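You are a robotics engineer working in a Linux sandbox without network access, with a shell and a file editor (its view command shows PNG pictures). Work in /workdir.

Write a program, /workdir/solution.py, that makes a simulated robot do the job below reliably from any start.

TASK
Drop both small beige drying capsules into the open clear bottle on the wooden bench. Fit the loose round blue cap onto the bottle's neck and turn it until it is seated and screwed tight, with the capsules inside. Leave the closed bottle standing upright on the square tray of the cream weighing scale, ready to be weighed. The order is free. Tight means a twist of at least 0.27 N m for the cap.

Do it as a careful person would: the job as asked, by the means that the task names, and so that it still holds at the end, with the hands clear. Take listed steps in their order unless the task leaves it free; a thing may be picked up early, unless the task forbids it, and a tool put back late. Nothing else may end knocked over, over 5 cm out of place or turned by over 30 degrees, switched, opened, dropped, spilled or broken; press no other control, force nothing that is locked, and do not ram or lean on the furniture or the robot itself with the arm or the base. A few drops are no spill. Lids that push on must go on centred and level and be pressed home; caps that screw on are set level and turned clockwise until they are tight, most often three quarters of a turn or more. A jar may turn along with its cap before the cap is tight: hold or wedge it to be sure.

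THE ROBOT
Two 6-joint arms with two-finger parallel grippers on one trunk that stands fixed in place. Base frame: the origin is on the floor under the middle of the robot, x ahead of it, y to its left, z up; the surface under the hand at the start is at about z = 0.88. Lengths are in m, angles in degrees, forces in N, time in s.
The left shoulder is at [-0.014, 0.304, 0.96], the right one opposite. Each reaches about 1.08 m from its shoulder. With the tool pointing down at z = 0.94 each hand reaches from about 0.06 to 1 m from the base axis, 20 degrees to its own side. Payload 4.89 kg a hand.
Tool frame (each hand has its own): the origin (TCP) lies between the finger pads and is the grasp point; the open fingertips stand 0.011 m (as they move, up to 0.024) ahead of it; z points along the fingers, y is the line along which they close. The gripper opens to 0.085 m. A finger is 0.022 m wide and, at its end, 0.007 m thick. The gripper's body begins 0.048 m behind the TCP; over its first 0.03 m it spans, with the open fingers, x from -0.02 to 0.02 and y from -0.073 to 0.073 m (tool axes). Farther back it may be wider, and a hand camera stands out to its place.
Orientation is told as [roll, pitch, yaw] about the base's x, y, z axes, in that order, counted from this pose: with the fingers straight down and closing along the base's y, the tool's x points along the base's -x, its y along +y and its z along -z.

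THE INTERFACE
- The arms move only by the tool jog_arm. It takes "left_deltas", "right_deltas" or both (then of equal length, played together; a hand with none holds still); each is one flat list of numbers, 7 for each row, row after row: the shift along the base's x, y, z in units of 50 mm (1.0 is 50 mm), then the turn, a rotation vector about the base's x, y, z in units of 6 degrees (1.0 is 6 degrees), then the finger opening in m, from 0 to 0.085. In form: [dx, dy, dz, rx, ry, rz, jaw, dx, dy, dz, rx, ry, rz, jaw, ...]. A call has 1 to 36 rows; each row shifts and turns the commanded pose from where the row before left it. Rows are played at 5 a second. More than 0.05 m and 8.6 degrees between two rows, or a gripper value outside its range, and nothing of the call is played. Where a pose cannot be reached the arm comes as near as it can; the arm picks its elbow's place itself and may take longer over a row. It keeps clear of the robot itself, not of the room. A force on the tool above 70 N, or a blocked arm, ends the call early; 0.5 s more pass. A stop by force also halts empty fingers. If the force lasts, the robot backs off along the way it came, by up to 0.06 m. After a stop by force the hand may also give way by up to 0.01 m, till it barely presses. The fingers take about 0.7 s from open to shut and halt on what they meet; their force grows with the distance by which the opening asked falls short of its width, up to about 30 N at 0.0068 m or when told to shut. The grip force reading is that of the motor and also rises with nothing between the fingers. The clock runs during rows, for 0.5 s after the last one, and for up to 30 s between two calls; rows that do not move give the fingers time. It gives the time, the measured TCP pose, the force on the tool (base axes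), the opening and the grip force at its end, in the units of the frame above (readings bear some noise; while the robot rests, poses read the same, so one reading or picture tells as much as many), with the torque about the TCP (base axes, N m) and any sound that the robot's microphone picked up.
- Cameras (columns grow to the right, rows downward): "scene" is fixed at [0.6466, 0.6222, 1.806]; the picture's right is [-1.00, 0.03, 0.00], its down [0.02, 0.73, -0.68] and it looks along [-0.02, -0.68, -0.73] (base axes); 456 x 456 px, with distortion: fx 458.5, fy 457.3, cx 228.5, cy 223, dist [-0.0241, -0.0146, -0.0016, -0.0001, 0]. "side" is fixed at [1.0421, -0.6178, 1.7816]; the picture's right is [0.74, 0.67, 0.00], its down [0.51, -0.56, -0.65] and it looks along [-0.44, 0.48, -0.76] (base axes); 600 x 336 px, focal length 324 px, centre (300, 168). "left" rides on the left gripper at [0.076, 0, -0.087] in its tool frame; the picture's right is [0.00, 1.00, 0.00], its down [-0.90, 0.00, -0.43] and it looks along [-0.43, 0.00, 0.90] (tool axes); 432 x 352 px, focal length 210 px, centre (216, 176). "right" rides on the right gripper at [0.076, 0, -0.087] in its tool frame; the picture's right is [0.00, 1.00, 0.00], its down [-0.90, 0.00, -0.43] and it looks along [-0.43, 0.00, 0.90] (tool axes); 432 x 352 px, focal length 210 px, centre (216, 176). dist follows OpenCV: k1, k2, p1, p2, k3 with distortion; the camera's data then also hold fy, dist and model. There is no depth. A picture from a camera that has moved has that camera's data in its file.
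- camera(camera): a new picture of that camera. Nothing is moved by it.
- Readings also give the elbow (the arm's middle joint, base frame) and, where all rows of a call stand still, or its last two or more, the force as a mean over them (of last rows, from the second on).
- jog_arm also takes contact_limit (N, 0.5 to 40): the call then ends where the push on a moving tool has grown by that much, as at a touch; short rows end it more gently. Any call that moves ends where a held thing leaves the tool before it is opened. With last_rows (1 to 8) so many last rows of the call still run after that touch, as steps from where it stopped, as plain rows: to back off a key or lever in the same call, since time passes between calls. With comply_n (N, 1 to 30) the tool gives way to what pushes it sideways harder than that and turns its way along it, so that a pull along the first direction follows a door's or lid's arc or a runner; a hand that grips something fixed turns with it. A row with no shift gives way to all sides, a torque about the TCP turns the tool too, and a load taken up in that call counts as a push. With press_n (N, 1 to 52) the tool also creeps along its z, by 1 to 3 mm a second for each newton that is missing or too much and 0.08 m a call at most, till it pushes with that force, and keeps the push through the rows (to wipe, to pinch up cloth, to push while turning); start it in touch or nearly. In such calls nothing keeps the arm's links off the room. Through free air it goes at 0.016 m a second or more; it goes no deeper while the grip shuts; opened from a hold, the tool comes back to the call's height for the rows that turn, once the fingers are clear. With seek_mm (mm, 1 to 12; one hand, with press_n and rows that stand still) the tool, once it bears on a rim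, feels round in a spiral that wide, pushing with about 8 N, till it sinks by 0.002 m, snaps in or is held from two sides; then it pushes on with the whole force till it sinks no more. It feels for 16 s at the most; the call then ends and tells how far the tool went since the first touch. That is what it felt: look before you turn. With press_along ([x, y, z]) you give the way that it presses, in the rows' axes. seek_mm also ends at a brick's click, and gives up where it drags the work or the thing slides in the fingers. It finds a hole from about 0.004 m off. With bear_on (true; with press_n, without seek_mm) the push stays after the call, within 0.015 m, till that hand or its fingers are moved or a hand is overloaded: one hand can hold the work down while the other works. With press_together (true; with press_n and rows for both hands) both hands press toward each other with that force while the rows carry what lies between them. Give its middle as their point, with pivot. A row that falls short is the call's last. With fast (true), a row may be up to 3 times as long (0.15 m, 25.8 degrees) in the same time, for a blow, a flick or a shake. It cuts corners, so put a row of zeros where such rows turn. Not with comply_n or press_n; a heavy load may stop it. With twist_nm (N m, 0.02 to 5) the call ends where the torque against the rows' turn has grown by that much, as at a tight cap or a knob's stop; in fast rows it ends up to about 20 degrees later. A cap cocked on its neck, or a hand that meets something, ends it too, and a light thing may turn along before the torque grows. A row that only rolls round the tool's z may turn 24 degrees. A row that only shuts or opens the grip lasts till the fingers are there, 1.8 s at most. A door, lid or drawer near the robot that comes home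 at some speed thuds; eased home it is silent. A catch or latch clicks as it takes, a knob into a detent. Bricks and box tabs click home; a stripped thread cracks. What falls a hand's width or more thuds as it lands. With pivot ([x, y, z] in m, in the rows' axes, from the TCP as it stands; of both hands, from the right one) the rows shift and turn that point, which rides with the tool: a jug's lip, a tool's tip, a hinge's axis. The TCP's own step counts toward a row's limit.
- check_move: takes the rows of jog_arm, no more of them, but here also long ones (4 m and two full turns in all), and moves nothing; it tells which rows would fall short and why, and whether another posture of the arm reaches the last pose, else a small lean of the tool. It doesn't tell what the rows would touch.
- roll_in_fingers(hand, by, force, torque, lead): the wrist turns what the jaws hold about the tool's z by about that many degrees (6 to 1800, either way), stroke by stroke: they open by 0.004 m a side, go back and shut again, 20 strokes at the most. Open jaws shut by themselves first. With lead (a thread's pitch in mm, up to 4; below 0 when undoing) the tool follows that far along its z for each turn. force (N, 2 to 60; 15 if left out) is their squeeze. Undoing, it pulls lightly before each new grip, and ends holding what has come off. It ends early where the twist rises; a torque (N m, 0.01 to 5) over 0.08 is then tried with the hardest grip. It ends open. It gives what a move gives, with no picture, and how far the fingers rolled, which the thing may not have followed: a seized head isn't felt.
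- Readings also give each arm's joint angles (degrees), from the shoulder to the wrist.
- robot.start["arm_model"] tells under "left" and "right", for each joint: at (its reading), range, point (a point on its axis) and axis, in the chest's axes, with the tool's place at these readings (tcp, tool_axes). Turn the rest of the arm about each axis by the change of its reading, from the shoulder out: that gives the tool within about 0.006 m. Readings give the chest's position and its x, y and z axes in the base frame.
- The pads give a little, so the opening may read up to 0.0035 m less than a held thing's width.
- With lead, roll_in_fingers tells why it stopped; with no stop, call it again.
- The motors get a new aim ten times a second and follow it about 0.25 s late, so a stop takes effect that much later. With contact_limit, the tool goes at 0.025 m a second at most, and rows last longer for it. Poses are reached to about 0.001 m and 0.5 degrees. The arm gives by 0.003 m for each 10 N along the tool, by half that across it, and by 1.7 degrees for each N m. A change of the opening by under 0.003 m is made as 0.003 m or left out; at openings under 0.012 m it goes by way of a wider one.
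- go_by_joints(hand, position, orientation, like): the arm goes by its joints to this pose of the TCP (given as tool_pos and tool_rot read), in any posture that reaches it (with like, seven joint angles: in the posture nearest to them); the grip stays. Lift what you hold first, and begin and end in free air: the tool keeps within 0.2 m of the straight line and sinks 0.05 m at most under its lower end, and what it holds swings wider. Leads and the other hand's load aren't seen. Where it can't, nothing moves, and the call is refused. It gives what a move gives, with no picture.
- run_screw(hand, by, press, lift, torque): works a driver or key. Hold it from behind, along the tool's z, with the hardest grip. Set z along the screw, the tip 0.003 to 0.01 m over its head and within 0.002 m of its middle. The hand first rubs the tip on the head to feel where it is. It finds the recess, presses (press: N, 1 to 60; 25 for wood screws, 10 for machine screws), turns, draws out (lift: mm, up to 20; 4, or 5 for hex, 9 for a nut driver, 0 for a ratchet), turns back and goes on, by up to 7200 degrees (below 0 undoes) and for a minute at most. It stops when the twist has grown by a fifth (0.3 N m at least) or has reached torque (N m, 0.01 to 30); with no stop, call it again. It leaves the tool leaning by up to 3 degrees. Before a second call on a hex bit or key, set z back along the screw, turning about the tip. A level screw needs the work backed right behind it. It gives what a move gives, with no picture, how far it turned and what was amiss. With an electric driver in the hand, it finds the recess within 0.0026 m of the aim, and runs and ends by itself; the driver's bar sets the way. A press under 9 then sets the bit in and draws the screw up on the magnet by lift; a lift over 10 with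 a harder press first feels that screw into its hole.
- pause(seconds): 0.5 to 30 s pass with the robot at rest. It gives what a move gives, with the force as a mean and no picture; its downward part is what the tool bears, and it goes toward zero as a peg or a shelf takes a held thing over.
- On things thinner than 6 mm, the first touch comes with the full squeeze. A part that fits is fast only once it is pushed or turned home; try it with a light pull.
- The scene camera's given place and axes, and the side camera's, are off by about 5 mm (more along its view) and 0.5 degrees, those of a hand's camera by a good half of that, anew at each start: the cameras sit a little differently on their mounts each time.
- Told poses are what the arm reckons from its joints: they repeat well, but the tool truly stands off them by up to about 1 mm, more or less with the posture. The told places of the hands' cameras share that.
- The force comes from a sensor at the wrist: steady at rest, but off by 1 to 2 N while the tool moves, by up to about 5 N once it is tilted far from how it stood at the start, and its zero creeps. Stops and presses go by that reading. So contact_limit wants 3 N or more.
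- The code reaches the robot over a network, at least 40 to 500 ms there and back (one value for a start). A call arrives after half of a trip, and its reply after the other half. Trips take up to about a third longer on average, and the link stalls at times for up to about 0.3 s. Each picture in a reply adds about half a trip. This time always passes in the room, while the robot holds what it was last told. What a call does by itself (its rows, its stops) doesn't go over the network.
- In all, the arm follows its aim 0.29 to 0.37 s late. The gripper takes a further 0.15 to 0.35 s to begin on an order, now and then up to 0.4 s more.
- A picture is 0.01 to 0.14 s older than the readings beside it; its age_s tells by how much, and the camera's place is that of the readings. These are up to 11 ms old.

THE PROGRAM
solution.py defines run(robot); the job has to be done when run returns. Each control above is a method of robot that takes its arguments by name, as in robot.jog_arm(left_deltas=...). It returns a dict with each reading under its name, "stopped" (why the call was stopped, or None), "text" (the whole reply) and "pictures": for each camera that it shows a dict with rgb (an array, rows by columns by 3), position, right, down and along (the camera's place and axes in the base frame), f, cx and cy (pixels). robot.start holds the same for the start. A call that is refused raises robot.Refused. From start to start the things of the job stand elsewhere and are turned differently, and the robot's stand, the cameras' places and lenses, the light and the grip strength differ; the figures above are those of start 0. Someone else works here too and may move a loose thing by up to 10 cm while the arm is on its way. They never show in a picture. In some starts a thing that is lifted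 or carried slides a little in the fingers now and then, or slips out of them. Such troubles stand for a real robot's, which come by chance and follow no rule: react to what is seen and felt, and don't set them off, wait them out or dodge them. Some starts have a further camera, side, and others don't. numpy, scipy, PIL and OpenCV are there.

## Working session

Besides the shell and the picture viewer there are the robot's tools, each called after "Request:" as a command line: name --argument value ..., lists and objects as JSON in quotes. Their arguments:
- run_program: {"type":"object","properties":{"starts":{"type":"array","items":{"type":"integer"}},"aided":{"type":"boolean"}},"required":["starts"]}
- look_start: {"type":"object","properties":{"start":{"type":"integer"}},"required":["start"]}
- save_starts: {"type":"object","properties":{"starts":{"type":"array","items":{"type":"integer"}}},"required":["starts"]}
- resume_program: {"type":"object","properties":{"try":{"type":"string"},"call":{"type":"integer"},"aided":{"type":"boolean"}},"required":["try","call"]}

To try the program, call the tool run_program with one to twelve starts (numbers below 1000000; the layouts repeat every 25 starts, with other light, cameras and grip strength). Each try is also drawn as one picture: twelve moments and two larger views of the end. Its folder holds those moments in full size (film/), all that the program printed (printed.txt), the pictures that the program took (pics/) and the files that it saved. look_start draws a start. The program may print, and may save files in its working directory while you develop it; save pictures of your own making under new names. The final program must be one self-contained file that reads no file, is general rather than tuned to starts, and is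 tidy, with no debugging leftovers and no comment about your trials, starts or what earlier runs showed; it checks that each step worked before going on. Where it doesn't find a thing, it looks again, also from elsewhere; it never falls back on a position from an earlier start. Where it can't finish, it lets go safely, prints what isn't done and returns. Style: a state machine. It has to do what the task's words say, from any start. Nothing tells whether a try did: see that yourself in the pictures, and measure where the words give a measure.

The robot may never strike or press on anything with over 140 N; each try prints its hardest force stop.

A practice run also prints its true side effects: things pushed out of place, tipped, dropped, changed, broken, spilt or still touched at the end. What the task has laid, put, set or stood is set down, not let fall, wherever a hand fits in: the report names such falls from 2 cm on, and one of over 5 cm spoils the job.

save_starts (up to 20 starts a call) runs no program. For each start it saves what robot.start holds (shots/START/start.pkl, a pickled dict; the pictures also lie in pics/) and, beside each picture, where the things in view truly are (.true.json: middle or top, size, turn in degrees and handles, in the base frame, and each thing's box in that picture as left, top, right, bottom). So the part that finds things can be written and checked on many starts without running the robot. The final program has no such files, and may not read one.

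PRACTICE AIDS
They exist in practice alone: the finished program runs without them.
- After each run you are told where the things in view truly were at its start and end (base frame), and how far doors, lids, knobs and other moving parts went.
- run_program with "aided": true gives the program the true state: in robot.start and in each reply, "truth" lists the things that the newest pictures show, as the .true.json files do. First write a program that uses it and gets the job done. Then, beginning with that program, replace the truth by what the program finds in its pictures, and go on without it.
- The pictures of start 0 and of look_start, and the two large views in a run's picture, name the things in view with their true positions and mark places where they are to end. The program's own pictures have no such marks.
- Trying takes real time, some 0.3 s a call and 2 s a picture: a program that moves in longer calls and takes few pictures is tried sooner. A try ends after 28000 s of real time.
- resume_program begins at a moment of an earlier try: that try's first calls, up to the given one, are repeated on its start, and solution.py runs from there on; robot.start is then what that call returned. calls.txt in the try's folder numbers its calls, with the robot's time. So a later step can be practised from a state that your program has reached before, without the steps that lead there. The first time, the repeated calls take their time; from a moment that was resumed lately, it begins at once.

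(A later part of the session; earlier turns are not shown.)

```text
truly, at the start (base frame, m): desiccant capsule middle [0.564, 0.005, 0.895], turned 51.0 degrees; sample bottle middle [0.407, 0.14, 0.948], turned 93.0 degrees; desiccant capsule middle [0.513, 0.009, 0.895], turned 80.0 degrees; counting scale dish top [0.92, -0.17, 0.975], turned -90.0 degrees; cap middle [0.48, 0.111, 0.893], turned -90.0 degrees; sanding block middle [0.57, 0.231, 0.895], turned -10.0 degrees; large nut middle [0.542, -0.097, 0.888], turned -96.0 degrees; hex bolt middle [0.53, -0.174, 0.887], turned -89.0 degrees
truly, at the end (base frame, m): desiccant capsule middle [0.932, -0.16, 0.988], turned 46.0 degrees; sample bottle middle [0.92, -0.17, 1.042], turned 56.0 degrees; desiccant capsule middle [0.91, -0.177, 0.988], turned -49.0 degrees; counting scale dish top [0.92, -0.17, 0.974], turned -90.0 degrees; cap middle [0.92, -0.17, 1.103], turned 44.0 degrees; counting scale piece dial middle [0.748, -0.258, 0.922], turned to 0.0 degrees (shut 0.0, open 180.0); counting scale pan middle [0.92, -0.17, 0.978], slid to 0.0011 (shut -0.003, open 0.014); counting scale switch middle [0.82, -0.312, 0.922], turned to -0.0 degrees (shut 0.0, open 90.0); hex bolt middle [0.653, -0.174, 0.887], turned -83.0 degrees; large nut middle [0.632, -0.096, 0.888], turned -97.0 degrees; large nut middle [0.679, -0.051, 0.888], turned -86.0 degrees; hex bolt middle [0.619, -0.307, 0.887], turned -96.0 degrees; large nut middle [0.633, -0.05, 0.888], turned -96.0 degrees; thickness gauge lever middle [0.928, 0.072, 1.152], turned to -0.0 degrees (shut 0.0, open 70.0); hex bolt middle [0.568, -0.307, 0.887], turned -91.0 degrees; hex bolt middle [0.53, -0.174, 0.887], turned -89.0 degrees
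truly, parts that move: thickness gauge switch turns from 0 (shut) to 90 (open) degrees: 0 at the start, 0 to 0 on the way, 0 at the end; thickness gauge lever turns from 0 (shut) to 70 (open) degrees: -0 at the start, -0 to -0 on the way, -0 at the end; hand tapper crank turns from 0 (shut) to 2345 (open) degrees: 0 at the start, 0 to 0 on the way, 0 at the end; thickness gauge plunger slides from 0 (shut) to 58 (open) mm: -0 at the start, -0 to -0 on the way, -0 at the end; counting scale zero button slides from 0 (shut) to 4 (open) mm: -0 at the start, -0 to -0 on the way, -0 at the end; counting scale piece dial turns from 0 (shut) to 180 (open) degrees: 0 at the start, 0 to 0 on the way, 0 at the end; counting scale pan slides from -3 (shut) to 14 (open) mm: 0 at the start, 0 to 1.7 on the way, 1.1 at the end; counting scale switch turns from 0 (shut) to 90 (open) degrees: -0 at the start, -0 to -0 on the way, -0 at the end
(at=array([0.4076, 0.1394, 1.0264]), yaw=-83.5, tilt=0.1) [2.  0.6 3.8] [ 0.14 -0.28  0.04] None
Pose(at=array([0.4078, 0.1396, 1.0257]), yaw=-128.5, tilt=0.1) [0.3 0.9 4.3] [ 0.04 -0.05  0.05] None
Pose(at=array([0.4073, 0.1398, 1.0231]), yaw=5.900000000000006, tilt=0.0) [-1.2 -0.2  4.8] [0.14 0.06 0.05] None
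Pose(at=array([0.4075, 0.14  , 1.0226]), yaw=-39.099999999999994, tilt=0.0) [-1.4  0.1  4.3] [0.09 0.03 0.03] None
Pose(at=array([0.4079, 0.1402, 1.0221]), yaw=-84.0, tilt=0.1) [-0.1  0.6  3.7] [ 0.07 -0.07  0.05] None
Pose(at=array([0.4082, 0.1401, 1.0216]), yaw=-129.1, tilt=0.1) [1.6 0.9 5.9] [ 0.14 -0.1   0.04] None
Pose(at=array([0.4075, 0.1396, 1.0188]), yaw=6.300000000000011, tilt=0.1) [-0.7 -0.2  4.5] [0.13 0.09 0.06] None
Pose(at=array([0.4074, 0.1397, 1.0187]), yaw=-4.099999999999994, tilt=0.2) [-0.5  0.1 -0.1] [ 0.04 -0.01 -0.25] stopped in row 4 (left hand): the torque grew by the amount asked; the commanded pose is now the measured one
-6.0 [ 0.03 -0.12  0.27]
-9.199999999999989 [-0.02 -0.06  0.32]
-12.0 [ 0.05 -0.02  0.38]
-14.800000000000011 [ 0.06 -0.05  0.44]
-17.69999999999999 [0.05 0.   0.49]
tight 236.8 [('capsule', [0.411, 0.156, 0.894], 90), (' bottle', [0.407, 0.14, 0.948], 0), ('capsule', [0.404, 0.128, 0.894], 90), ('cap', [0.407, 0.14, 1.009], 0)]
capped 241.7 [('capsule', [0.411, 0.155, 0.894], 90), (' bottle', [0.408, 0.139, 0.948], 0), ('capsule', [0.404, 0.128, 0.894], 90), ('cap', [0.408, 0.139, 1.009], 0)]
lifted 243.6 [('capsule', [0.411, 0.155, 0.914], 90), (' bottle', [0.407, 0.139, 0.968], 0), ('capsule', [0.404, 0.128, 0.914], 90), ('cap', [0.407, 0.139, 1.029], 0)]
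carry 246.6 [('capsule', [0.411, 0.156, 1.046], 90), (' bottle', [0.407, 0.14, 1.1], 0), ('capsule', [0.403, 0.129, 1.046], 90), ('cap', [0.407, 0.14, 1.16], 0)]
carry 253.5 [('capsule', [0.721, -0.197, 1.046], 90), (' bottle', [0.708, -0.209, 1.099], 0), ('capsule', [0.699, -0.215, 1.045], 90), ('cap', [0.708, -0.209, 1.16], 0)]
carry 257.5 [('capsule', [0.933, -0.159, 1.045], 90), (' bottle', [0.92, -0.17, 1.099], 0), ('capsule', [0.911, -0.177, 1.045], 90), ('cap', [0.919, -0.17, 1.16], 0)]
touch True [ 0.9203 -0.1701  1.0333]
placed 266.6 [('capsule', [0.932, -0.16, 0.988], 90), (' bottle', [0.92, -0.17, 1.042], 0), ('capsule', [0.91, -0.177, 0.988], 90), ('cap', [0.92, -0.17, 1.103], 0)]
end 268.6 [('capsule', [0.932, -0.16, 0.988], 90), (' bottle', [0.92, -0.17, 1.042], 0), ('capsule', [0.91, -0.177, 0.988], 90), ('cap', [0.92, -0.17, 1.103], 0)]

start 23: the program ran to its end; ended at 119 s after 65 calls; force stops 0; side effects: none; picture: runs/007_start23/film.png
truly, at the start (base frame, m): desiccant capsule middle [0.383, -0.367, 0.895], turned 24.0 degrees; sample bottle middle [0.356, -0.193, 0.948], turned -156.0 degrees; desiccant capsule middle [0.328, -0.033, 0.895], turned -103.0 degrees; counting scale dish top [0.87, -0.22, 0.975], turned -90.0 degrees; battery pack middle [0.58, -0.48, 0.909], turned -90.0 degrees; cap middle [0.346, 0.14, 0.893], turned -90.0 degrees; battery pack middle [0.6, -0.59, 0.909], turned -90.0 degrees; ground spacer middle [0.516, 0.15, 0.886], turned -78.0 degrees; large nut middle [0.492, -0.147, 0.888], turned -96.0 degrees; hex bolt middle [0.518, -0.357, 0.887], turned -91.0 degrees; hex bolt middle [0.569, -0.357, 0.887], turned -96.0 degrees; large nut middle [0.583, -0.1, 0.888], turned -96.0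 degrees; sanding block middle [0.436, 0.26, 0.895], turned -10.0 degrees; large nut middle [0.582, -0.146, 0.888], turned -97.0 degrees; hex bolt middle [0.48, -0.224, 0.887], turned -89.0 degrees; counting scale piece dial middle [0.698, -0.308, 0.922], turned to 0.0 degrees (shut 0.0, open 180.0)
truly, at the end (base frame, m): desiccant capsule middle [0.374, -0.196, 0.894], turned -7.0 degrees; sample bottle middle [0.356, -0.193, 0.948], turned -156.0 degrees; desiccant capsule middle [0.345, -0.207, 0.894], turned 54.0 degrees; counting scale dish top [0.87, -0.22, 0.975], turned -90.0 degrees; hex bolt middle [0.48, -0.224, 0.887], turned -89.0 degrees; large nut middle [0.492, -0.147, 0.888], turned -96.0 degrees; hex bolt middle [0.518, -0.357, 0.887], turned -91.0 degrees; hex bolt middle [0.569, -0.357, 0.887], turned -96.0 degrees; hex bolt middle [0.603, -0.224, 0.887], turned -83.0 degrees; large nut middle [0.582, -0.146, 0.888], turned -97.0 degrees; square nut blank middle [0.5, 0.38, 0.885], turned -90.0 degrees; dowel collar steel dowel middle [0.55, 0.53, 0.917], slid to 0.0 (shut 0.0, open 0.013); sanding block middle [0.436, 0.26, 0.895], turned -10.0 degrees; large nut middle [0.583, -0.1, 0.888], turned -96.0 degrees; square nut blank middle [0.56, 0.43, 0.885], turned -90.0 degrees; dowel collar middle [0.55, 0.53, 0.896], turned -90.0 degrees
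truly, parts that move: counting scale piece dial turns from 0 (shut) to 180 (open) degrees: 0 at the start, 0 to 0 on the way, 0 at the end; counting scale switch turns from 0 (shut) to 90 (open) degrees: -0 at the start, -0 to -0 on the way, -0 at the end; thickness gauge switch turns from 0 (shut) to 90 (open) degrees: 0 at the start, 0 to 0 on the way, 0 at the end; hand tapper crank turns from 0 (shut) to 2345 (open) degrees: 0 at the start, 0 to 0 on the way, 0 at the end; thickness gauge lever turns from 0 (shut) to 70 (open) degrees: -0 at the start, -0 to -0 on the way, -0 at the end; thickness gauge plunger slides from 0 (shut) to 58 (open) mm: -0 at the start, -0 to -0 on the way, -0 at the end; hand tapper spindle slides from 0 (shut) to 11 (open) mm: 0 at the start, 0 to 0 on the way, 0 at the end; hand tapper oiler button slides from 0 (shut) to 4 (open) mm: -0 at the start, -0 to -0 on the way, -0 at the end
 ('capsule', [0.328, -0.033, 0.895], 0)]
calib 33.4 [('capsule', [0.383, -0.367, 0.895], 0), (' bottle', [0.356, -0.193, 0.948], 0), ('capsule', [0.328, -0.033, 0.895], 0)]
calib 38.4 [('capsule', [0.383, -0.367, 0.895], 0), (' bottle', [0.356, -0.193, 0.948], 0), ('capsule', [0.328, -0.033, 0.895], 0)]
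calib 43.5 [('capsule', [0.383, -0.367, 0.895], 0), (' bottle', [0.356, -0.193, 0.948], 0), ('capsule', [0.328, -0.033, 0.895], 0)]
plan 0.015 Pose(at=array([ 0.383, -0.367,  0.914]), yaw=9.277942624587697, tilt=0)
capsule near 51.0 [('capsule', [0.383, -0.367, 0.895], 0), (' bottle', [0.356, -0.193, 0.948], 0), ('capsule', [0.328, -0.033, 0.895], 0)]
capsule gripped 57.1 [('capsule', [0.383, -0.367, 0.895], 0), (' bottle', [0.356, -0.193, 0.948], 0), ('capsule', [0.328, -0.033, 0.895], 0)]
mouth look 63.9 [('capsule', [0.379, -0.176, 1.061], 0), (' bottle', [0.356, -0.193, 0.948], 0), ('capsule', [0.328, -0.033, 0.895], 0)]
over mouth 67.9 [('capsule', [0.356, -0.193, 1.043], 0), (' bottle', [0.356, -0.193, 0.948], 0), ('capsule', [0.328, -0.033, 0.895], 0)]
touch False
True
after drop 74.0 [('capsule', [0.366, -0.193, 0.894], 90), (' bottle', [0.356, -0.193, 0.948], 0), ('capsule', [0.328, -0.033, 0.895], 0)]
capsule look 76.8 [('capsule', [0.366, -0.193, 0.894], 90), (' bottle', [0.356, -0.193, 0.948], 0), ('capsule', [0.328, -0.033, 0.895], 0), ('cap', [0.346, 0.14, 0.893], 0)]
plan 0.015 Pose(at=array([ 0.328, -0.033,  0.914]), yaw=55.255703560972094, tilt=0)
capsule near 81.8 [('capsule', [0.366, -0.193, 0.894], 90), (' bottle', [0.356, -0.193, 0.948], 0), ('capsule', [0.328, -0.033, 0.895], 0), ('cap', [0.346, 0.14, 0.893], 0)]
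capsule gripped 87.9 [('capsule', [0.366, -0.193, 0.894], 90), (' bottle', [0.356, -0.193, 0.948], 0), ('capsule', [0.328, -0.033, 0.895], 0), ('cap', [0.346, 0.14, 0.893], 0)]
mouth look 94.4 [('capsule', [0.366, -0.193, 0.894], 90), (' bottle', [0.356, -0.193, 0.948], 0), ('capsule', [0.378, -0.176, 1.061], 0)]
over mouth 100.0 [('capsule', [0.366, -0.193, 0.894], 90), (' bottle', [0.356, -0.193, 0.948], 0), ('capsule', [0.356, -0.193, 1.043], 0)]
touch False
True
after drop 106.0 [('capsule', [0.374, -0.196, 0.894], 90), (' bottle', [0.356, -0.193, 0.948], 0), ('capsule', [0.345, -0.207, 0.894], 90)]
flipped 114.9 [('capsule', [0.374, -0.196, 0.894], 90), (' bottle', [0.356, -0.193, 0.948], 0), ('capsule', [0.345, -0.207, 0.894], 90)]
side 45.67885024268759 15
TROUBLE the right hand did not get there: it fell short flipped

start 18: the program ran to its end; ended at 268 s after 139 calls; force stops 0; side effects: none; picture: runs/007_start18/film.png
truly, at the start (base frame, m): desiccant capsule middle [0.303, -0.351, 0.895], turned 6.0 degrees; sample bottle middle [0.349, 0.155, 0.948], turned 72.0 degrees; desiccant capsule middle [0.604, 0.107, 0.895], turned -135.0 degrees; counting scale dish top [0.92, -0.17, 0.975], turned -90.0 degrees; large nut middle [0.542, -0.097, 0.888], turned -96.0 degrees; hex bolt middle [0.53, -0.174, 0.887], turned -89.0 degrees; cap middle [0.48, 0.147, 0.893], turned -90.0 degrees
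truly, at the end (base frame, m): desiccant capsule middle [0.919, -0.188, 0.988], turned -87.0 degrees; sample bottle middle [0.92, -0.17, 1.042], turned 31.0 degrees; desiccant capsule middle [0.915, -0.167, 0.994], turned -149.0 degrees; counting scale dish top [0.92, -0.17, 0.974], turned -90.0 degrees; cap middle [0.92, -0.17, 1.103], turned -102.0 degrees; counting scale piece dial middle [0.748, -0.258, 0.922], turned to 0.0 degrees (shut 0.0, open 180.0); counting scale pan middle [0.92, -0.17, 0.978], slid to 0.0011 (shut -0.003, open 0.014); counting scale switch middle [0.82, -0.312, 0.922], turned to -0.0 degrees (shut 0.0, open 90.0); hex bolt middle [0.653, -0.174, 0.887], turned -83.0 degrees; large nut middle [0.632, -0.096, 0.888], turned -97.0 degrees; large nut middle [0.679, -0.051, 0.888], turned -86.0 degrees; hex bolt middle [0.619, -0.307, 0.887], turned -96.0 degrees; large nut middle [0.633, -0.05, 0.888], turned -96.0 degrees; thickness gauge lever middle [0.928, 0.072, 1.152], turned to -0.0 degrees (shut 0.0, open 70.0); hex bolt middle [0.568, -0.307, 0.887], turned -91.0 degrees; hex bolt middle [0.53, -0.174, 0.887], turned -89.0 degrees
truly, parts that move: thickness gauge switch turns from 0 (shut) to 90 (open) degrees: 0 at the start, 0 to 0 on the way, 0 at the end; thickness gauge lever turns from 0 (shut) to 70 (open) degrees: -0 at the start, -0 to -0 on the way, -0 at the end; thickness gauge plunger slides from 0 (shut) to 58 (open) mm: -0 at the start, -0 to -0 on the way, -0 at the end; hand tapper crank turns from 0 (shut) to 2345 (open) degrees: 0 at the start, 0 to 0 on the way, 0 at the end; counting scale zero button slides from 0 (shut) to 4 (open) mm: -0 at the start, -0 to -0 on the way, -0 at the end; counting scale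 piece dial turns from 0 (shut) to 180 (open) degrees: 0 at the start, 0 to 0 on the way, 0 at the end; counting scale pan slides from -3 (shut) to 14 (open) mm: 0 at the start, 0 to 1.7 on the way, 1.1 at the end; counting scale switch turns from 0 (shut) to 90 (open) degrees: -0 at the start, -0 to -0 on the way, -0 at the end
array([0.3489, 0.1551, 1.026 ]), yaw=-87.9, tilt=-0.5) [ 0.1 -2.3  4.1] [-0.04 -0.05  0.05] None
Pose(at=array([0.3492, 0.1551, 1.0253]), yaw=-132.7, tilt=-0.4) [-1.4 -2.1  4.1] [-0.08 -0.22  0.04] None
Pose(at=array([0.3495, 0.1551, 1.0228]), yaw=2.5, tilt=-0.5) [1.7 0.1 4.3] [ 0.   -0.02  0.04] None
Pose(at=array([0.3498, 0.1551, 1.0223]), yaw=-42.400000000000006, tilt=-0.5) [ 1.3 -2.2  4.4] [-0.04 -0.17  0.03] None
Pose(at=array([0.3495, 0.1547, 1.0221]), yaw=-87.6, tilt=-0.5) [-0.7 -3.   3.9] [-0.24 -0.16  0.04] None
Pose(at=array([0.3489, 0.1545, 1.0211]), yaw=-132.3, tilt=-0.3) [-1.4 -2.3  4.9] [-0.21  0.02  0.04] None
Pose(at=array([0.3495, 0.1553, 1.0196]), yaw=2.1999999999999886, tilt=-0.3) [ 0.7 -0.2  5.1] [-0.06 -0.11  0.06] None
Pose(at=array([0.3495, 0.1552, 1.0195]), yaw=-8.400000000000006, tilt=-0.4) [ 0.6 -0.3  0.4] [ 0.07 -0.01 -0.29] stopped in row 4 (left hand): the torque grew by the amount asked; the commanded pose is now the measured one
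-10.0 [-0.07 -0.01  0.28]
-12.599999999999994 [-0.04 -0.05  0.34]
-15.699999999999989 [-0.06 -0.06  0.4 ]
-18.5 [0.   0.04 0.46]
-21.5 [-0.04 -0.02  0.49]
tight 235.2 [('capsule', [0.36, 0.141, 0.894], 90), (' bottle', [0.349, 0.155, 0.948], 0), ('capsule', [0.343, 0.153, 0.9], 180), ('cap', [0.349, 0.155, 1.009], 0)]
capped 240.0 [('capsule', [0.36, 0.141, 0.894], 90), (' bottle', [0.349, 0.155, 0.948], 0), ('capsule', [0.343, 0.153, 0.9], 180), ('cap', [0.349, 0.155, 1.009], 0)]
lifted 242.1 [('capsule', [0.36, 0.141, 0.914], 90), (' bottle', [0.349, 0.155, 0.968], 0), ('capsule', [0.343, 0.153, 0.92], 180), ('cap', [0.349, 0.155, 1.029], 0)]
carry 245.1 [('capsule', [0.36, 0.14, 1.046], 90), (' bottle', [0.349, 0.155, 1.1], 0), ('capsule', [0.343, 0.153, 1.052], 180), ('cap', [0.349, 0.155, 1.161], 0)]
carry 252.7 [('capsule', [0.708, -0.226, 1.046], 90), (' bottle', [0.709, -0.208, 1.1], 0), ('capsule', [0.703, -0.205, 1.052], 180), ('cap', [0.709, -0.208, 1.16], 0)]
carry 256.7 [('capsule', [0.92, -0.188, 1.046], 90), (' bottle', [0.921, -0.169, 1.1], 0), ('capsule', [0.915, -0.167, 1.052], 180), ('cap', [0.921, -0.169, 1.16], 0)]
touch True [ 0.9209 -0.1699  1.0326]
placed 266.1 [('capsule', [0.919, -0.188, 0.988], 90), (' bottle', [0.92, -0.17, 1.042], 0), ('capsule', [0.915, -0.167, 0.994], 180), ('cap', [0.92, -0.17, 1.103], 0)]
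end 268.1 [('capsule', [0.919, -0.188, 0.988], 90), (' bottle', [0.92, -0.17, 1.042], 0), ('capsule', [0.915, -0.167, 0.994], 180), ('cap', [0.92, -0.17, 1.103], 0)]

start 16: the program ran to its end; ended at 244 s after 141 calls; force stops 0; side effects: none; picture: runs/007_start16/film.png
truly, at the start (base frame, m): desiccant capsule middle [0.398, -0.289, 0.895], turned -109.0 degrees; sample bottle middle [0.398, -0.049, 0.948], turned 107.0 degrees; desiccant capsule middle [0.438, -0.304, 0.895], turned 32.0 degrees; counting scale dish top [0.92, -0.22, 0.975], turned -90.0 degrees; cap middle [0.48, 0.074, 0.893], turned -90.0 degrees; sanding block middle [0.57, 0.194, 0.895], turned -10.0 degrees; hex bolt middle [0.53, -0.224, 0.887], turned -89.0 degrees; large nut middle [0.542, -0.147, 0.888], turned -96.0 degrees; ground spacer middle [0.65, 0.084, 0.886], turned -78.0 degrees; hex bolt middle [0.568, -0.357, 0.887], turned -91.0 degrees
truly, at the end (base frame, m): desiccant capsule middle [0.918, -0.222, 1.024], turned -99.0 degrees; sample bottle middle [0.919, -0.221, 1.042], turned 84.0 degrees; desiccant capsule middle [0.923, -0.219, 0.994], turned 25.0 degrees; counting scale dish top [0.92, -0.22, 0.974], turned -90.0 degrees; cap middle [0.919, -0.221, 1.103], turned 172.0 degrees; counting scale zero button middle [0.755, -0.245, 0.93], slid to -0.0 (shut 0.0, open 0.004); counting scale piece dial middle [0.748, -0.308, 0.922], turned to 0.0 degrees (shut 0.0, open 180.0); counting scale pan middle [0.92, -0.22, 0.978], slid to 0.0011 (shut -0.003, open 0.014); counting scale switch middle [0.82, -0.362, 0.922], turned to -0.0 degrees (shut 0.0, open 90.0); hex bolt middle [0.653, -0.224, 0.887], turned -83.0 degrees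; large nut middle [0.632, -0.146, 0.888], turned -97.0 degrees; large nut middle [0.679, -0.101, 0.888], turned -86.0 degrees; large nut middle [0.633, -0.1, 0.888], turned -96.0 degrees; hex bolt middle [0.619, -0.357, 0.887], turned -96.0 degrees; thickness gauge lever middle [0.928, 0.022, 1.152], turned to -0.0 degrees (shut 0.0, open 70.0); hex bolt middle [0.53, -0.224, 0.887], turned -89.0 degrees
truly, parts that move: thickness gauge switch turns from 0 (shut) to 90 (open) degrees: 0 at the start, 0 to 0 on the way, 0 at the end; hand tapper crank turns from 0 (shut) to 2345 (open) degrees: 0 at the start, 0 to 0 on the way, 0 at the end; thickness gauge lever turns from 0 (shut) to 70 (open) degrees: -0 at the start, -0 to -0 on the way, -0 at the end; thickness gauge plunger slides from 0 (shut) to 58 (open) mm: -0 at the start, -0 to -0 on the way, -0 at the end; hand tapper carriage slides from 0 (shut) to 100 (open) mm: 0 at the start, 0 to 0 on the way, 0 at the end; hand tapper spindle slides from 0 (shut) to 11 (open) mm: 0 at the start, 0 to 0 on the way, 0 at the end; counting scale zero button slides from 0 (shut) to 4 (open) mm: -0 at the start, -0 to -0 on the way, -0 at the end; counting scale piece dial turns from 0 (shut) to 180 (open) degrees: 0 at the start, 0 to 0 on the way, 0 at the end
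4  0.7  3. ] [-0.03  0.05  0.07] None
Pose(at=array([ 0.3988, -0.0488,  1.0242]), yaw=-9.199999999999989, tilt=-0.4) [-0.9  1.1  4.5] [-0.03  0.05  0.06] None
Pose(at=array([ 0.3989, -0.0494,  1.0239]), yaw=-54.099999999999994, tilt=-0.2) [-0.9  1.4  5.1] [0.02 0.   0.07] None
Pose(at=array([ 0.3984, -0.0495,  1.0234]), yaw=-98.9, tilt=-0.4) [-2.8  1.3  5. ] [-0.04  0.08  0.06] None
Pose(at=array([ 0.3982, -0.0491,  1.0228]), yaw=-144.1, tilt=-0.6) [-3.   0.4  2.4] [0.04 0.07 0.06] None
Pose(at=array([ 0.3985, -0.0489,  1.0209]), yaw=-9.199999999999989, tilt=-0.2) [0.1 1.2 4. ] [0.05 0.17 0.06] None
Pose(at=array([ 0.3987, -0.0492,  1.0205]), yaw=-54.099999999999994, tilt=-0.2) [-2.1  1.3  4.4] [-0.03  0.18  0.06] None
Pose(at=array([ 0.3985, -0.0494,  1.02  ]), yaw=-98.70000000000002, tilt=-0.3) [0.  0.5 0.3] [-0.04  0.06  0.04] stopped in row 9 (left hand): the torque grew by the amount asked; the commanded pose is now the measured one
-101.29999999999998 [-0.03  0.03  0.28]
-104.1 [-0.09  0.03  0.33]
-107.20000000000002 [-0.04  0.11  0.38]
-110.1 [0.01 0.04 0.44]
-113.0 [-0.06  0.08  0.46]
-115.6 [-0.05  0.08  0.53]
tight 212.6 [('capsule', [0.397, -0.05, 0.93], 0), (' bottle', [0.398, -0.048, 0.948], 0), ('capsule', [0.4, -0.046, 0.9], 0), ('cap', [0.398, -0.048, 1.009], 0)]
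capped 219.5 [('capsule', [0.397, -0.051, 0.93], 0), (' bottle', [0.398, -0.048, 0.948], 0), ('capsule', [0.4, -0.046, 0.9], 0), ('cap', [0.398, -0.048, 1.009], 0)]
lifted 221.2 [('capsule', [0.397, -0.05, 0.95], 0), (' bottle', [0.398, -0.048, 0.968], 0), ('capsule', [0.4, -0.046, 0.92], 0), ('cap', [0.398, -0.048, 1.029], 0)]
carry 224.0 [('capsule', [0.397, -0.051, 1.082], 1), (' bottle', [0.398, -0.049, 1.1], 1), ('capsule', [0.4, -0.047, 1.052], 1), ('cap', [0.398, -0.048, 1.16], 1)]
carry 229.6 [('capsule', [0.706, -0.248, 1.082], 0), (' bottle', [0.707, -0.246, 1.1], 0), ('capsule', [0.711, -0.245, 1.052], 0), ('cap', [0.707, -0.246, 1.16], 0)]
carry 233.4 [('capsule', [0.919, -0.221, 1.081], 0), (' bottle', [0.92, -0.219, 1.099], 0), ('capsule', [0.924, -0.218, 1.051], 0), ('cap', [0.92, -0.219, 1.16], 0)]
touch True [ 0.9206 -0.2208  1.0339]
placed 241.9 [('capsule', [0.918, -0.222, 1.024], 0), (' bottle', [0.919, -0.221, 1.042], 0), ('capsule', [0.923, -0.219, 0.994], 0), ('cap', [0.919, -0.221, 1.103], 0)]
end 243.7 [('capsule', [0.918, -0.222, 1.024], 0), (' bottle', [0.919, -0.221, 1.042], 0), ('capsule', [0.923, -0.219, 0.994], 0), ('cap', [0.919, -0.221, 1.103], 0)]
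```

```bash
cd /workdir && ls && ls src exp tools runs view 2>/dev/null && cat src/a_head.py src/b_motion.py
```

```text
exp
pics
runs
shots
solution.py
src
start0
tools
view
exp:
base.py
e1.py
e2.py
e3.py
e4.py
e5.py
rec.py

runs:
003_start0
004_start0
005_start0
006_start0
007_start1
007_start16
007_start18
007_start19
007_start2
007_start21
007_start22
007_start23
007_start3
007_start4
007_start5
007_start6

src:
a_head.py
b_motion.py

tools:
ds.py
mont.py
pics.py
showlog.py

view:
a.png
b.png
"""Drop two drying capsules into a bottle, screw its cap tight and stand it on the scale."""

import enum
import math
from dataclasses import dataclass, replace

import cv2
import numpy as np
from scipy.optimize import least_squares
from scipy.spatial.transform import Rotation

# Sizes of the things, in m.
BENCH_Z = 0.88
BOTTLE_R, BOTTLE_H = 0.035, 0.136
MOUTH_Z = BENCH_Z + BOTTLE_H
CAPSULE_R, CAPSULE_H = 0.010, 0.030
CAP_R, CAP_H = 0.0235, 0.026
TRAY_Z = 0.975

# The hands.
WIDE = 0.085            # widest opening of the fingers
CLEAR_Z = 1.08          # a hand with a small thing in it passes over the bottle at this height
HOLD_TILT = 78.0        # tilt of the hand that holds the bottle from the side
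HOLD_HEIGHT = 0.058     # where it holds it, above the bottle's foot

UP = np.array([0.0, 0.0, 1.0])
FINGERS_DOWN = np.diag([-1.0, 1.0, -1.0])


class Trouble(Exception):
    """A step did not work; the state machine decides how to go on."""


def norm(vector):
    return float(np.linalg.norm(vector))


def heading(degrees):
    return np.array([math.cos(math.radians(degrees)), math.sin(math.radians(degrees)), 0.0])


def bearing(vector):
    return math.degrees(math.atan2(vector[1], vector[0]))


def at_height(point, z):
    return np.array([point[0], point[1], z])


def apart(a, b):
    """Horizontal distance between two points."""
    return math.hypot(a[0] - b[0], a[1] - b[1])


# ---------------------------------------------------------------- moving

def tool_axes(yaw, tilt, roll=0.0):
    return Rotation.from_euler("xyz", [roll, tilt, yaw], degrees=True).as_matrix() @ FINGERS_DOWN


@dataclass(frozen=True)
class Pose:
    """A TCP pose whose fingers close level: tilted about their closing line, then yawed."""

    at: np.ndarray
    yaw: float = 0.0
    tilt: float = 0.0

    @property
    def axes(self):
        return tool_axes(self.yaw, self.tilt)

    def shifted(self, by):
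        return replace(self, at=self.at + by)

    def lifted_to(self, z):
        return replace(self, at=at_height(self.at, z))

    def backed(self, distance):
        return self.shifted(-distance * self.axes[:, 2])

    def towards(self, goal, share):
        return Pose(self.at + share * (goal.at - self.at), self.yaw + share * (goal.yaw - self.yaw),
                    self.tilt + share * (goal.tilt - self.tilt))


class Chain:
    """Kinematics of one arm, from the robot's own model of it."""

    def __init__(self, start, hand):
        model = start["arm_model"][hand]
        axes, origin = np.array(start["chest axes"]).T, np.array(start["chest position"])
        self.used = [i for i, axis in enumerate(model["axis"]) if norm(axis) > 0.5]
        self.rest = np.array(model["at"])[self.used]
        self.limits = np.array(model["range"])[self.used]
        self.points = np.array(model["point"])[self.used] @ axes.T + origin
        self.axes = np.array(model["axis"])[self.used] @ axes.T
        self.axes /= np.linalg.norm(self.axes, axis=1, keepdims=True)
        self.tcp = axes @ model["tcp"] + origin
        self.tool = Rotation.from_matrix(axes @ np.array(model["tool_axes"]).T).as_matrix()
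        self.base = self.points[0]

    def forward(self, angles):
        """TCP, tool axes, and a point and the direction of each joint's axis."""
        turns = Rotation.from_rotvec(self.axes * (angles - self.rest)[:, None], degrees=True).as_matrix()
        turn, shift, points, axes = np.eye(3), np.zeros(3), [], []
        for point, axis, own in zip(self.points, self.axes, turns):
            points.append(turn @ point + shift)
            axes.append(turn @ axis)
            shift, turn = shift + turn @ (point - own @ point), turn @ own
        return turn @ self.tcp + shift, turn @ self.tool, np.array(points), np.array(axes)

    def solve(self, pose):
        """Joint angles for a pose, well inside their ranges, or None.

        A hand that comes from the side has its wrist flipped, which keeps the wrist off the bench.
        """
        sideways = pose.tilt > 50
        azimuth = bearing(pose.at - self.base)
        sense = self.axes[0][2]
        roll = 0.0 if sideways else sense * (azimuth - pose.yaw)
        angles = np.array([sense * azimuth - 15, 15, 100, 20 if sideways else 110, -90 if sideways else 90, roll])
        goal = pose.axes
        for _ in range(30):
            tcp, tool, points, axes = self.forward(angles)
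            miss = np.r_[pose.at - tcp, 0.3 * Rotation.from_matrix(goal @ tool.T).as_rotvec()]
            if norm(miss) < 3e-4:
                inside = np.all((angles > self.limits[:, 0] + 6) & (angles < self.limits[:, 1] - 6))
                bent = angles[2] > 14 and 25 < (-angles[4] if sideways else angles[4]) < 155
                return angles if inside and bent else None
            jacobian = np.vstack([np.cross(axes, tcp - points).T, 0.3 * axes.T])
            step = np.degrees(jacobian.T @ np.linalg.solve(jacobian @ jacobian.T + 1e-4 * np.eye(6), miss))
            angles = angles + step * min(1.0, 25 / np.abs(step).max())
        return None

    def as_told(self, angles):
        told = np.zeros(7)
        told[self.used] = angles
        return told.tolist()


class Arm:
    """One arm with its gripper. Both arms share the newest readings."""

    def __init__(self, robot, name, readings):
        self.robot, self.name, self.readings = robot, name, readings
        self.chain = Chain(robot.start, name)
        self.opening = min(WIDE, self.width)
        self.yaw = readings[name + "_tool_rot"][2]

    @property
    def position(self):
        return np.array(self.readings[self.name + "_tool_pos"])

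    @property
    def axes(self):
        roll, tilt, yaw = self.readings[self.name + "_tool_rot"]
        return tool_axes(yaw, tilt, roll)

    @property
    def pose(self):
        _, tilt, yaw = self.readings[self.name + "_tool_rot"]
        return Pose(self.position, self.yaw + (yaw - self.yaw + 180) % 360 - 180, tilt)

    @property
    def width(self):
        return self.readings[self.name + "_grip_width"]

    @property
    def force(self):
        return np.array(self.readings[self.name + "_contact_force"])

    @property
    def torque(self):
        return np.array(self.readings[self.name + "_torque"])

    def reaches(self, *poses):
        return all(self.chain.solve(pose) is not None for pose in poses)

    def call(self, control, **arguments):
        try:
            reply = getattr(self.robot, control)(**arguments)
        except self.robot.Refused as refusal:
            raise Trouble(f"the {self.name} arm refused a move: {refusal}") from refusal
        self.readings.update(reply)
        return reply

    def play(self, steps, **options):
        """Plays rows of (shift in m, rotation vector in degrees)."""
        rows = [[*(np.asarray(shift) / 0.05), *(np.asarray(turn) / 6), self.opening] for shift, turn in steps]
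        return self.call("jog_arm", **{self.name + "_deltas": np.ravel(rows).tolist()}, **options)

    def grip(self, opening):
        self.opening = opening
        return self.play([(np.zeros(3), np.zeros(3))])

    def move(self, goal, speed=0.22, opening=None):
        """Goes straight to a pose through free air, easing in and out."""
        if opening is not None:
            self.opening = opening
        start = self.pose
        turn = math.hypot(goal.yaw - start.yaw, goal.tilt - start.tilt)
        rows = math.ceil(1.5 * max(norm(goal.at - start.at) / (speed / 5), turn / 8, 1.0))
        legs = math.ceil(rows / 34)
        rows = math.ceil(rows / legs)
        for leg in range(legs):
            start, end = self.pose, self.pose.towards(goal, 1 / (legs - leg))
            steps, at, axes = [], self.position, self.axes
            for share in np.arange(1, rows + 1) / rows:
                pose = start.towards(end, share * share * (3 - 2 * share))
                steps.append((pose.at - at, Rotation.from_matrix(pose.axes @ axes.T).as_rotvec(degrees=True)))
                at, axes = pose.at, pose.axes
            reply = self.play(steps + [(np.zeros(3), np.zeros(3))])
            self.yaw = end.yaw
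            if reply["stopped"] or norm(self.position - end.at) > 0.008:
                raise Trouble(f"the {self.name} hand did not get there: {reply['stopped'] or 'it fell short'}")

    def settle_on(self, goal):
        """Takes out what is left between the hand and a pose it has just gone to."""
        for _ in range(2):
            if norm(goal.at - self.position) > 0.0004:
                self.move(goal)

    def travel(self, goal, speed=0.22, opening=None):
        """Goes to a pose over the top of everything on the bench."""
        height = max(CLEAR_Z, min(self.position[2], goal.at[2]))
        if self.position[2] < height - 0.005:
            self.move(self.pose.lifted_to(height), speed)
        self.move(goal.lifted_to(max(height, goal.at[2])), speed, opening)
        if goal.at[2] < height:
            self.move(goal, speed)

    def feel(self, shift, limit, step=0.003):
        """Shifts the hand until it touches something; tells whether it did."""
        rows = min(36, math.ceil(norm(shift) / step))
        return bool(self.play([(shift / rows, np.zeros(3))] * rows, contact_limit=limit)["stopped"])

    def swing(self, goal):
        """Changes between the wrist's two postures, in free air."""
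        angles = self.chain.solve(goal)
        if angles is None:
            raise Trouble(f"the {self.name} arm cannot reach its new posture")
        self.call("go_by_joints", hand=self.name, position=goal.at.tolist(), like=self.chain.as_told(angles),
                  orientation=[0.0, goal.tilt, (goal.yaw + 180) % 360 - 180])
        self.yaw = goal.yaw
        if norm(self.position - goal.at) > 0.01:
            raise Trouble(f"the {self.name} arm did not get into its new posture")


def hand_balls(opening):
    """The hand, its camera and the wrist as balls (x, y, z, radius) in the tool frame."""
    half = opening / 2
    balls = [(0, 0, -0.072, 0.026), (0, 0, -0.105, 0.040), (0, 0, -0.14, 0.044), (0, 0, -0.19, 0.046),
             (0, 0, -0.242, 0.065), (0.081, 0, -0.098, 0.032), (0.05, 0, -0.12, 0.02)]
    for side in (-1, 1):
        balls += [(x, side * (half + 0.005), z, 0.006) for x in (-0.006, 0.006) for z in (0.015, 0.003)]
        balls += [(0, side * (half + 0.010), -0.015, 0.013), (0, side * (half / 2 + 0.030), -0.040, 0.018),
                  (0, side * 0.052, -0.066, 0.021)]
    return np.array(balls, dtype=float)


def bottle_posts(at):
    """The bottle as upright posts (x, y, radius, top)."""
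    return [(at[0], at[1], radius, BENCH_Z + height)
            for radius, height in ((BOTTLE_R, 0.098), (0.029, 0.110), (0.021, BOTTLE_H))]


def clearance(pose, opening, posts):
    """Least gap between the hand at a pose and some upright posts."""
    balls, posts = hand_balls(opening), np.reshape(posts, (-1, 4))
    centres = balls[:, :3] @ pose.axes.T + pose.at
    beside = np.linalg.norm(centres[:, None, :2] - posts[None, :, :2], axis=2) - posts[:, 2]
    above = centres[:, None, 2] - posts[:, 3]
    gaps = np.where(above > 0, np.hypot(np.maximum(beside, 0), above), beside) - balls[:, 3:]
    return float(gaps.min(initial=1.0))
```

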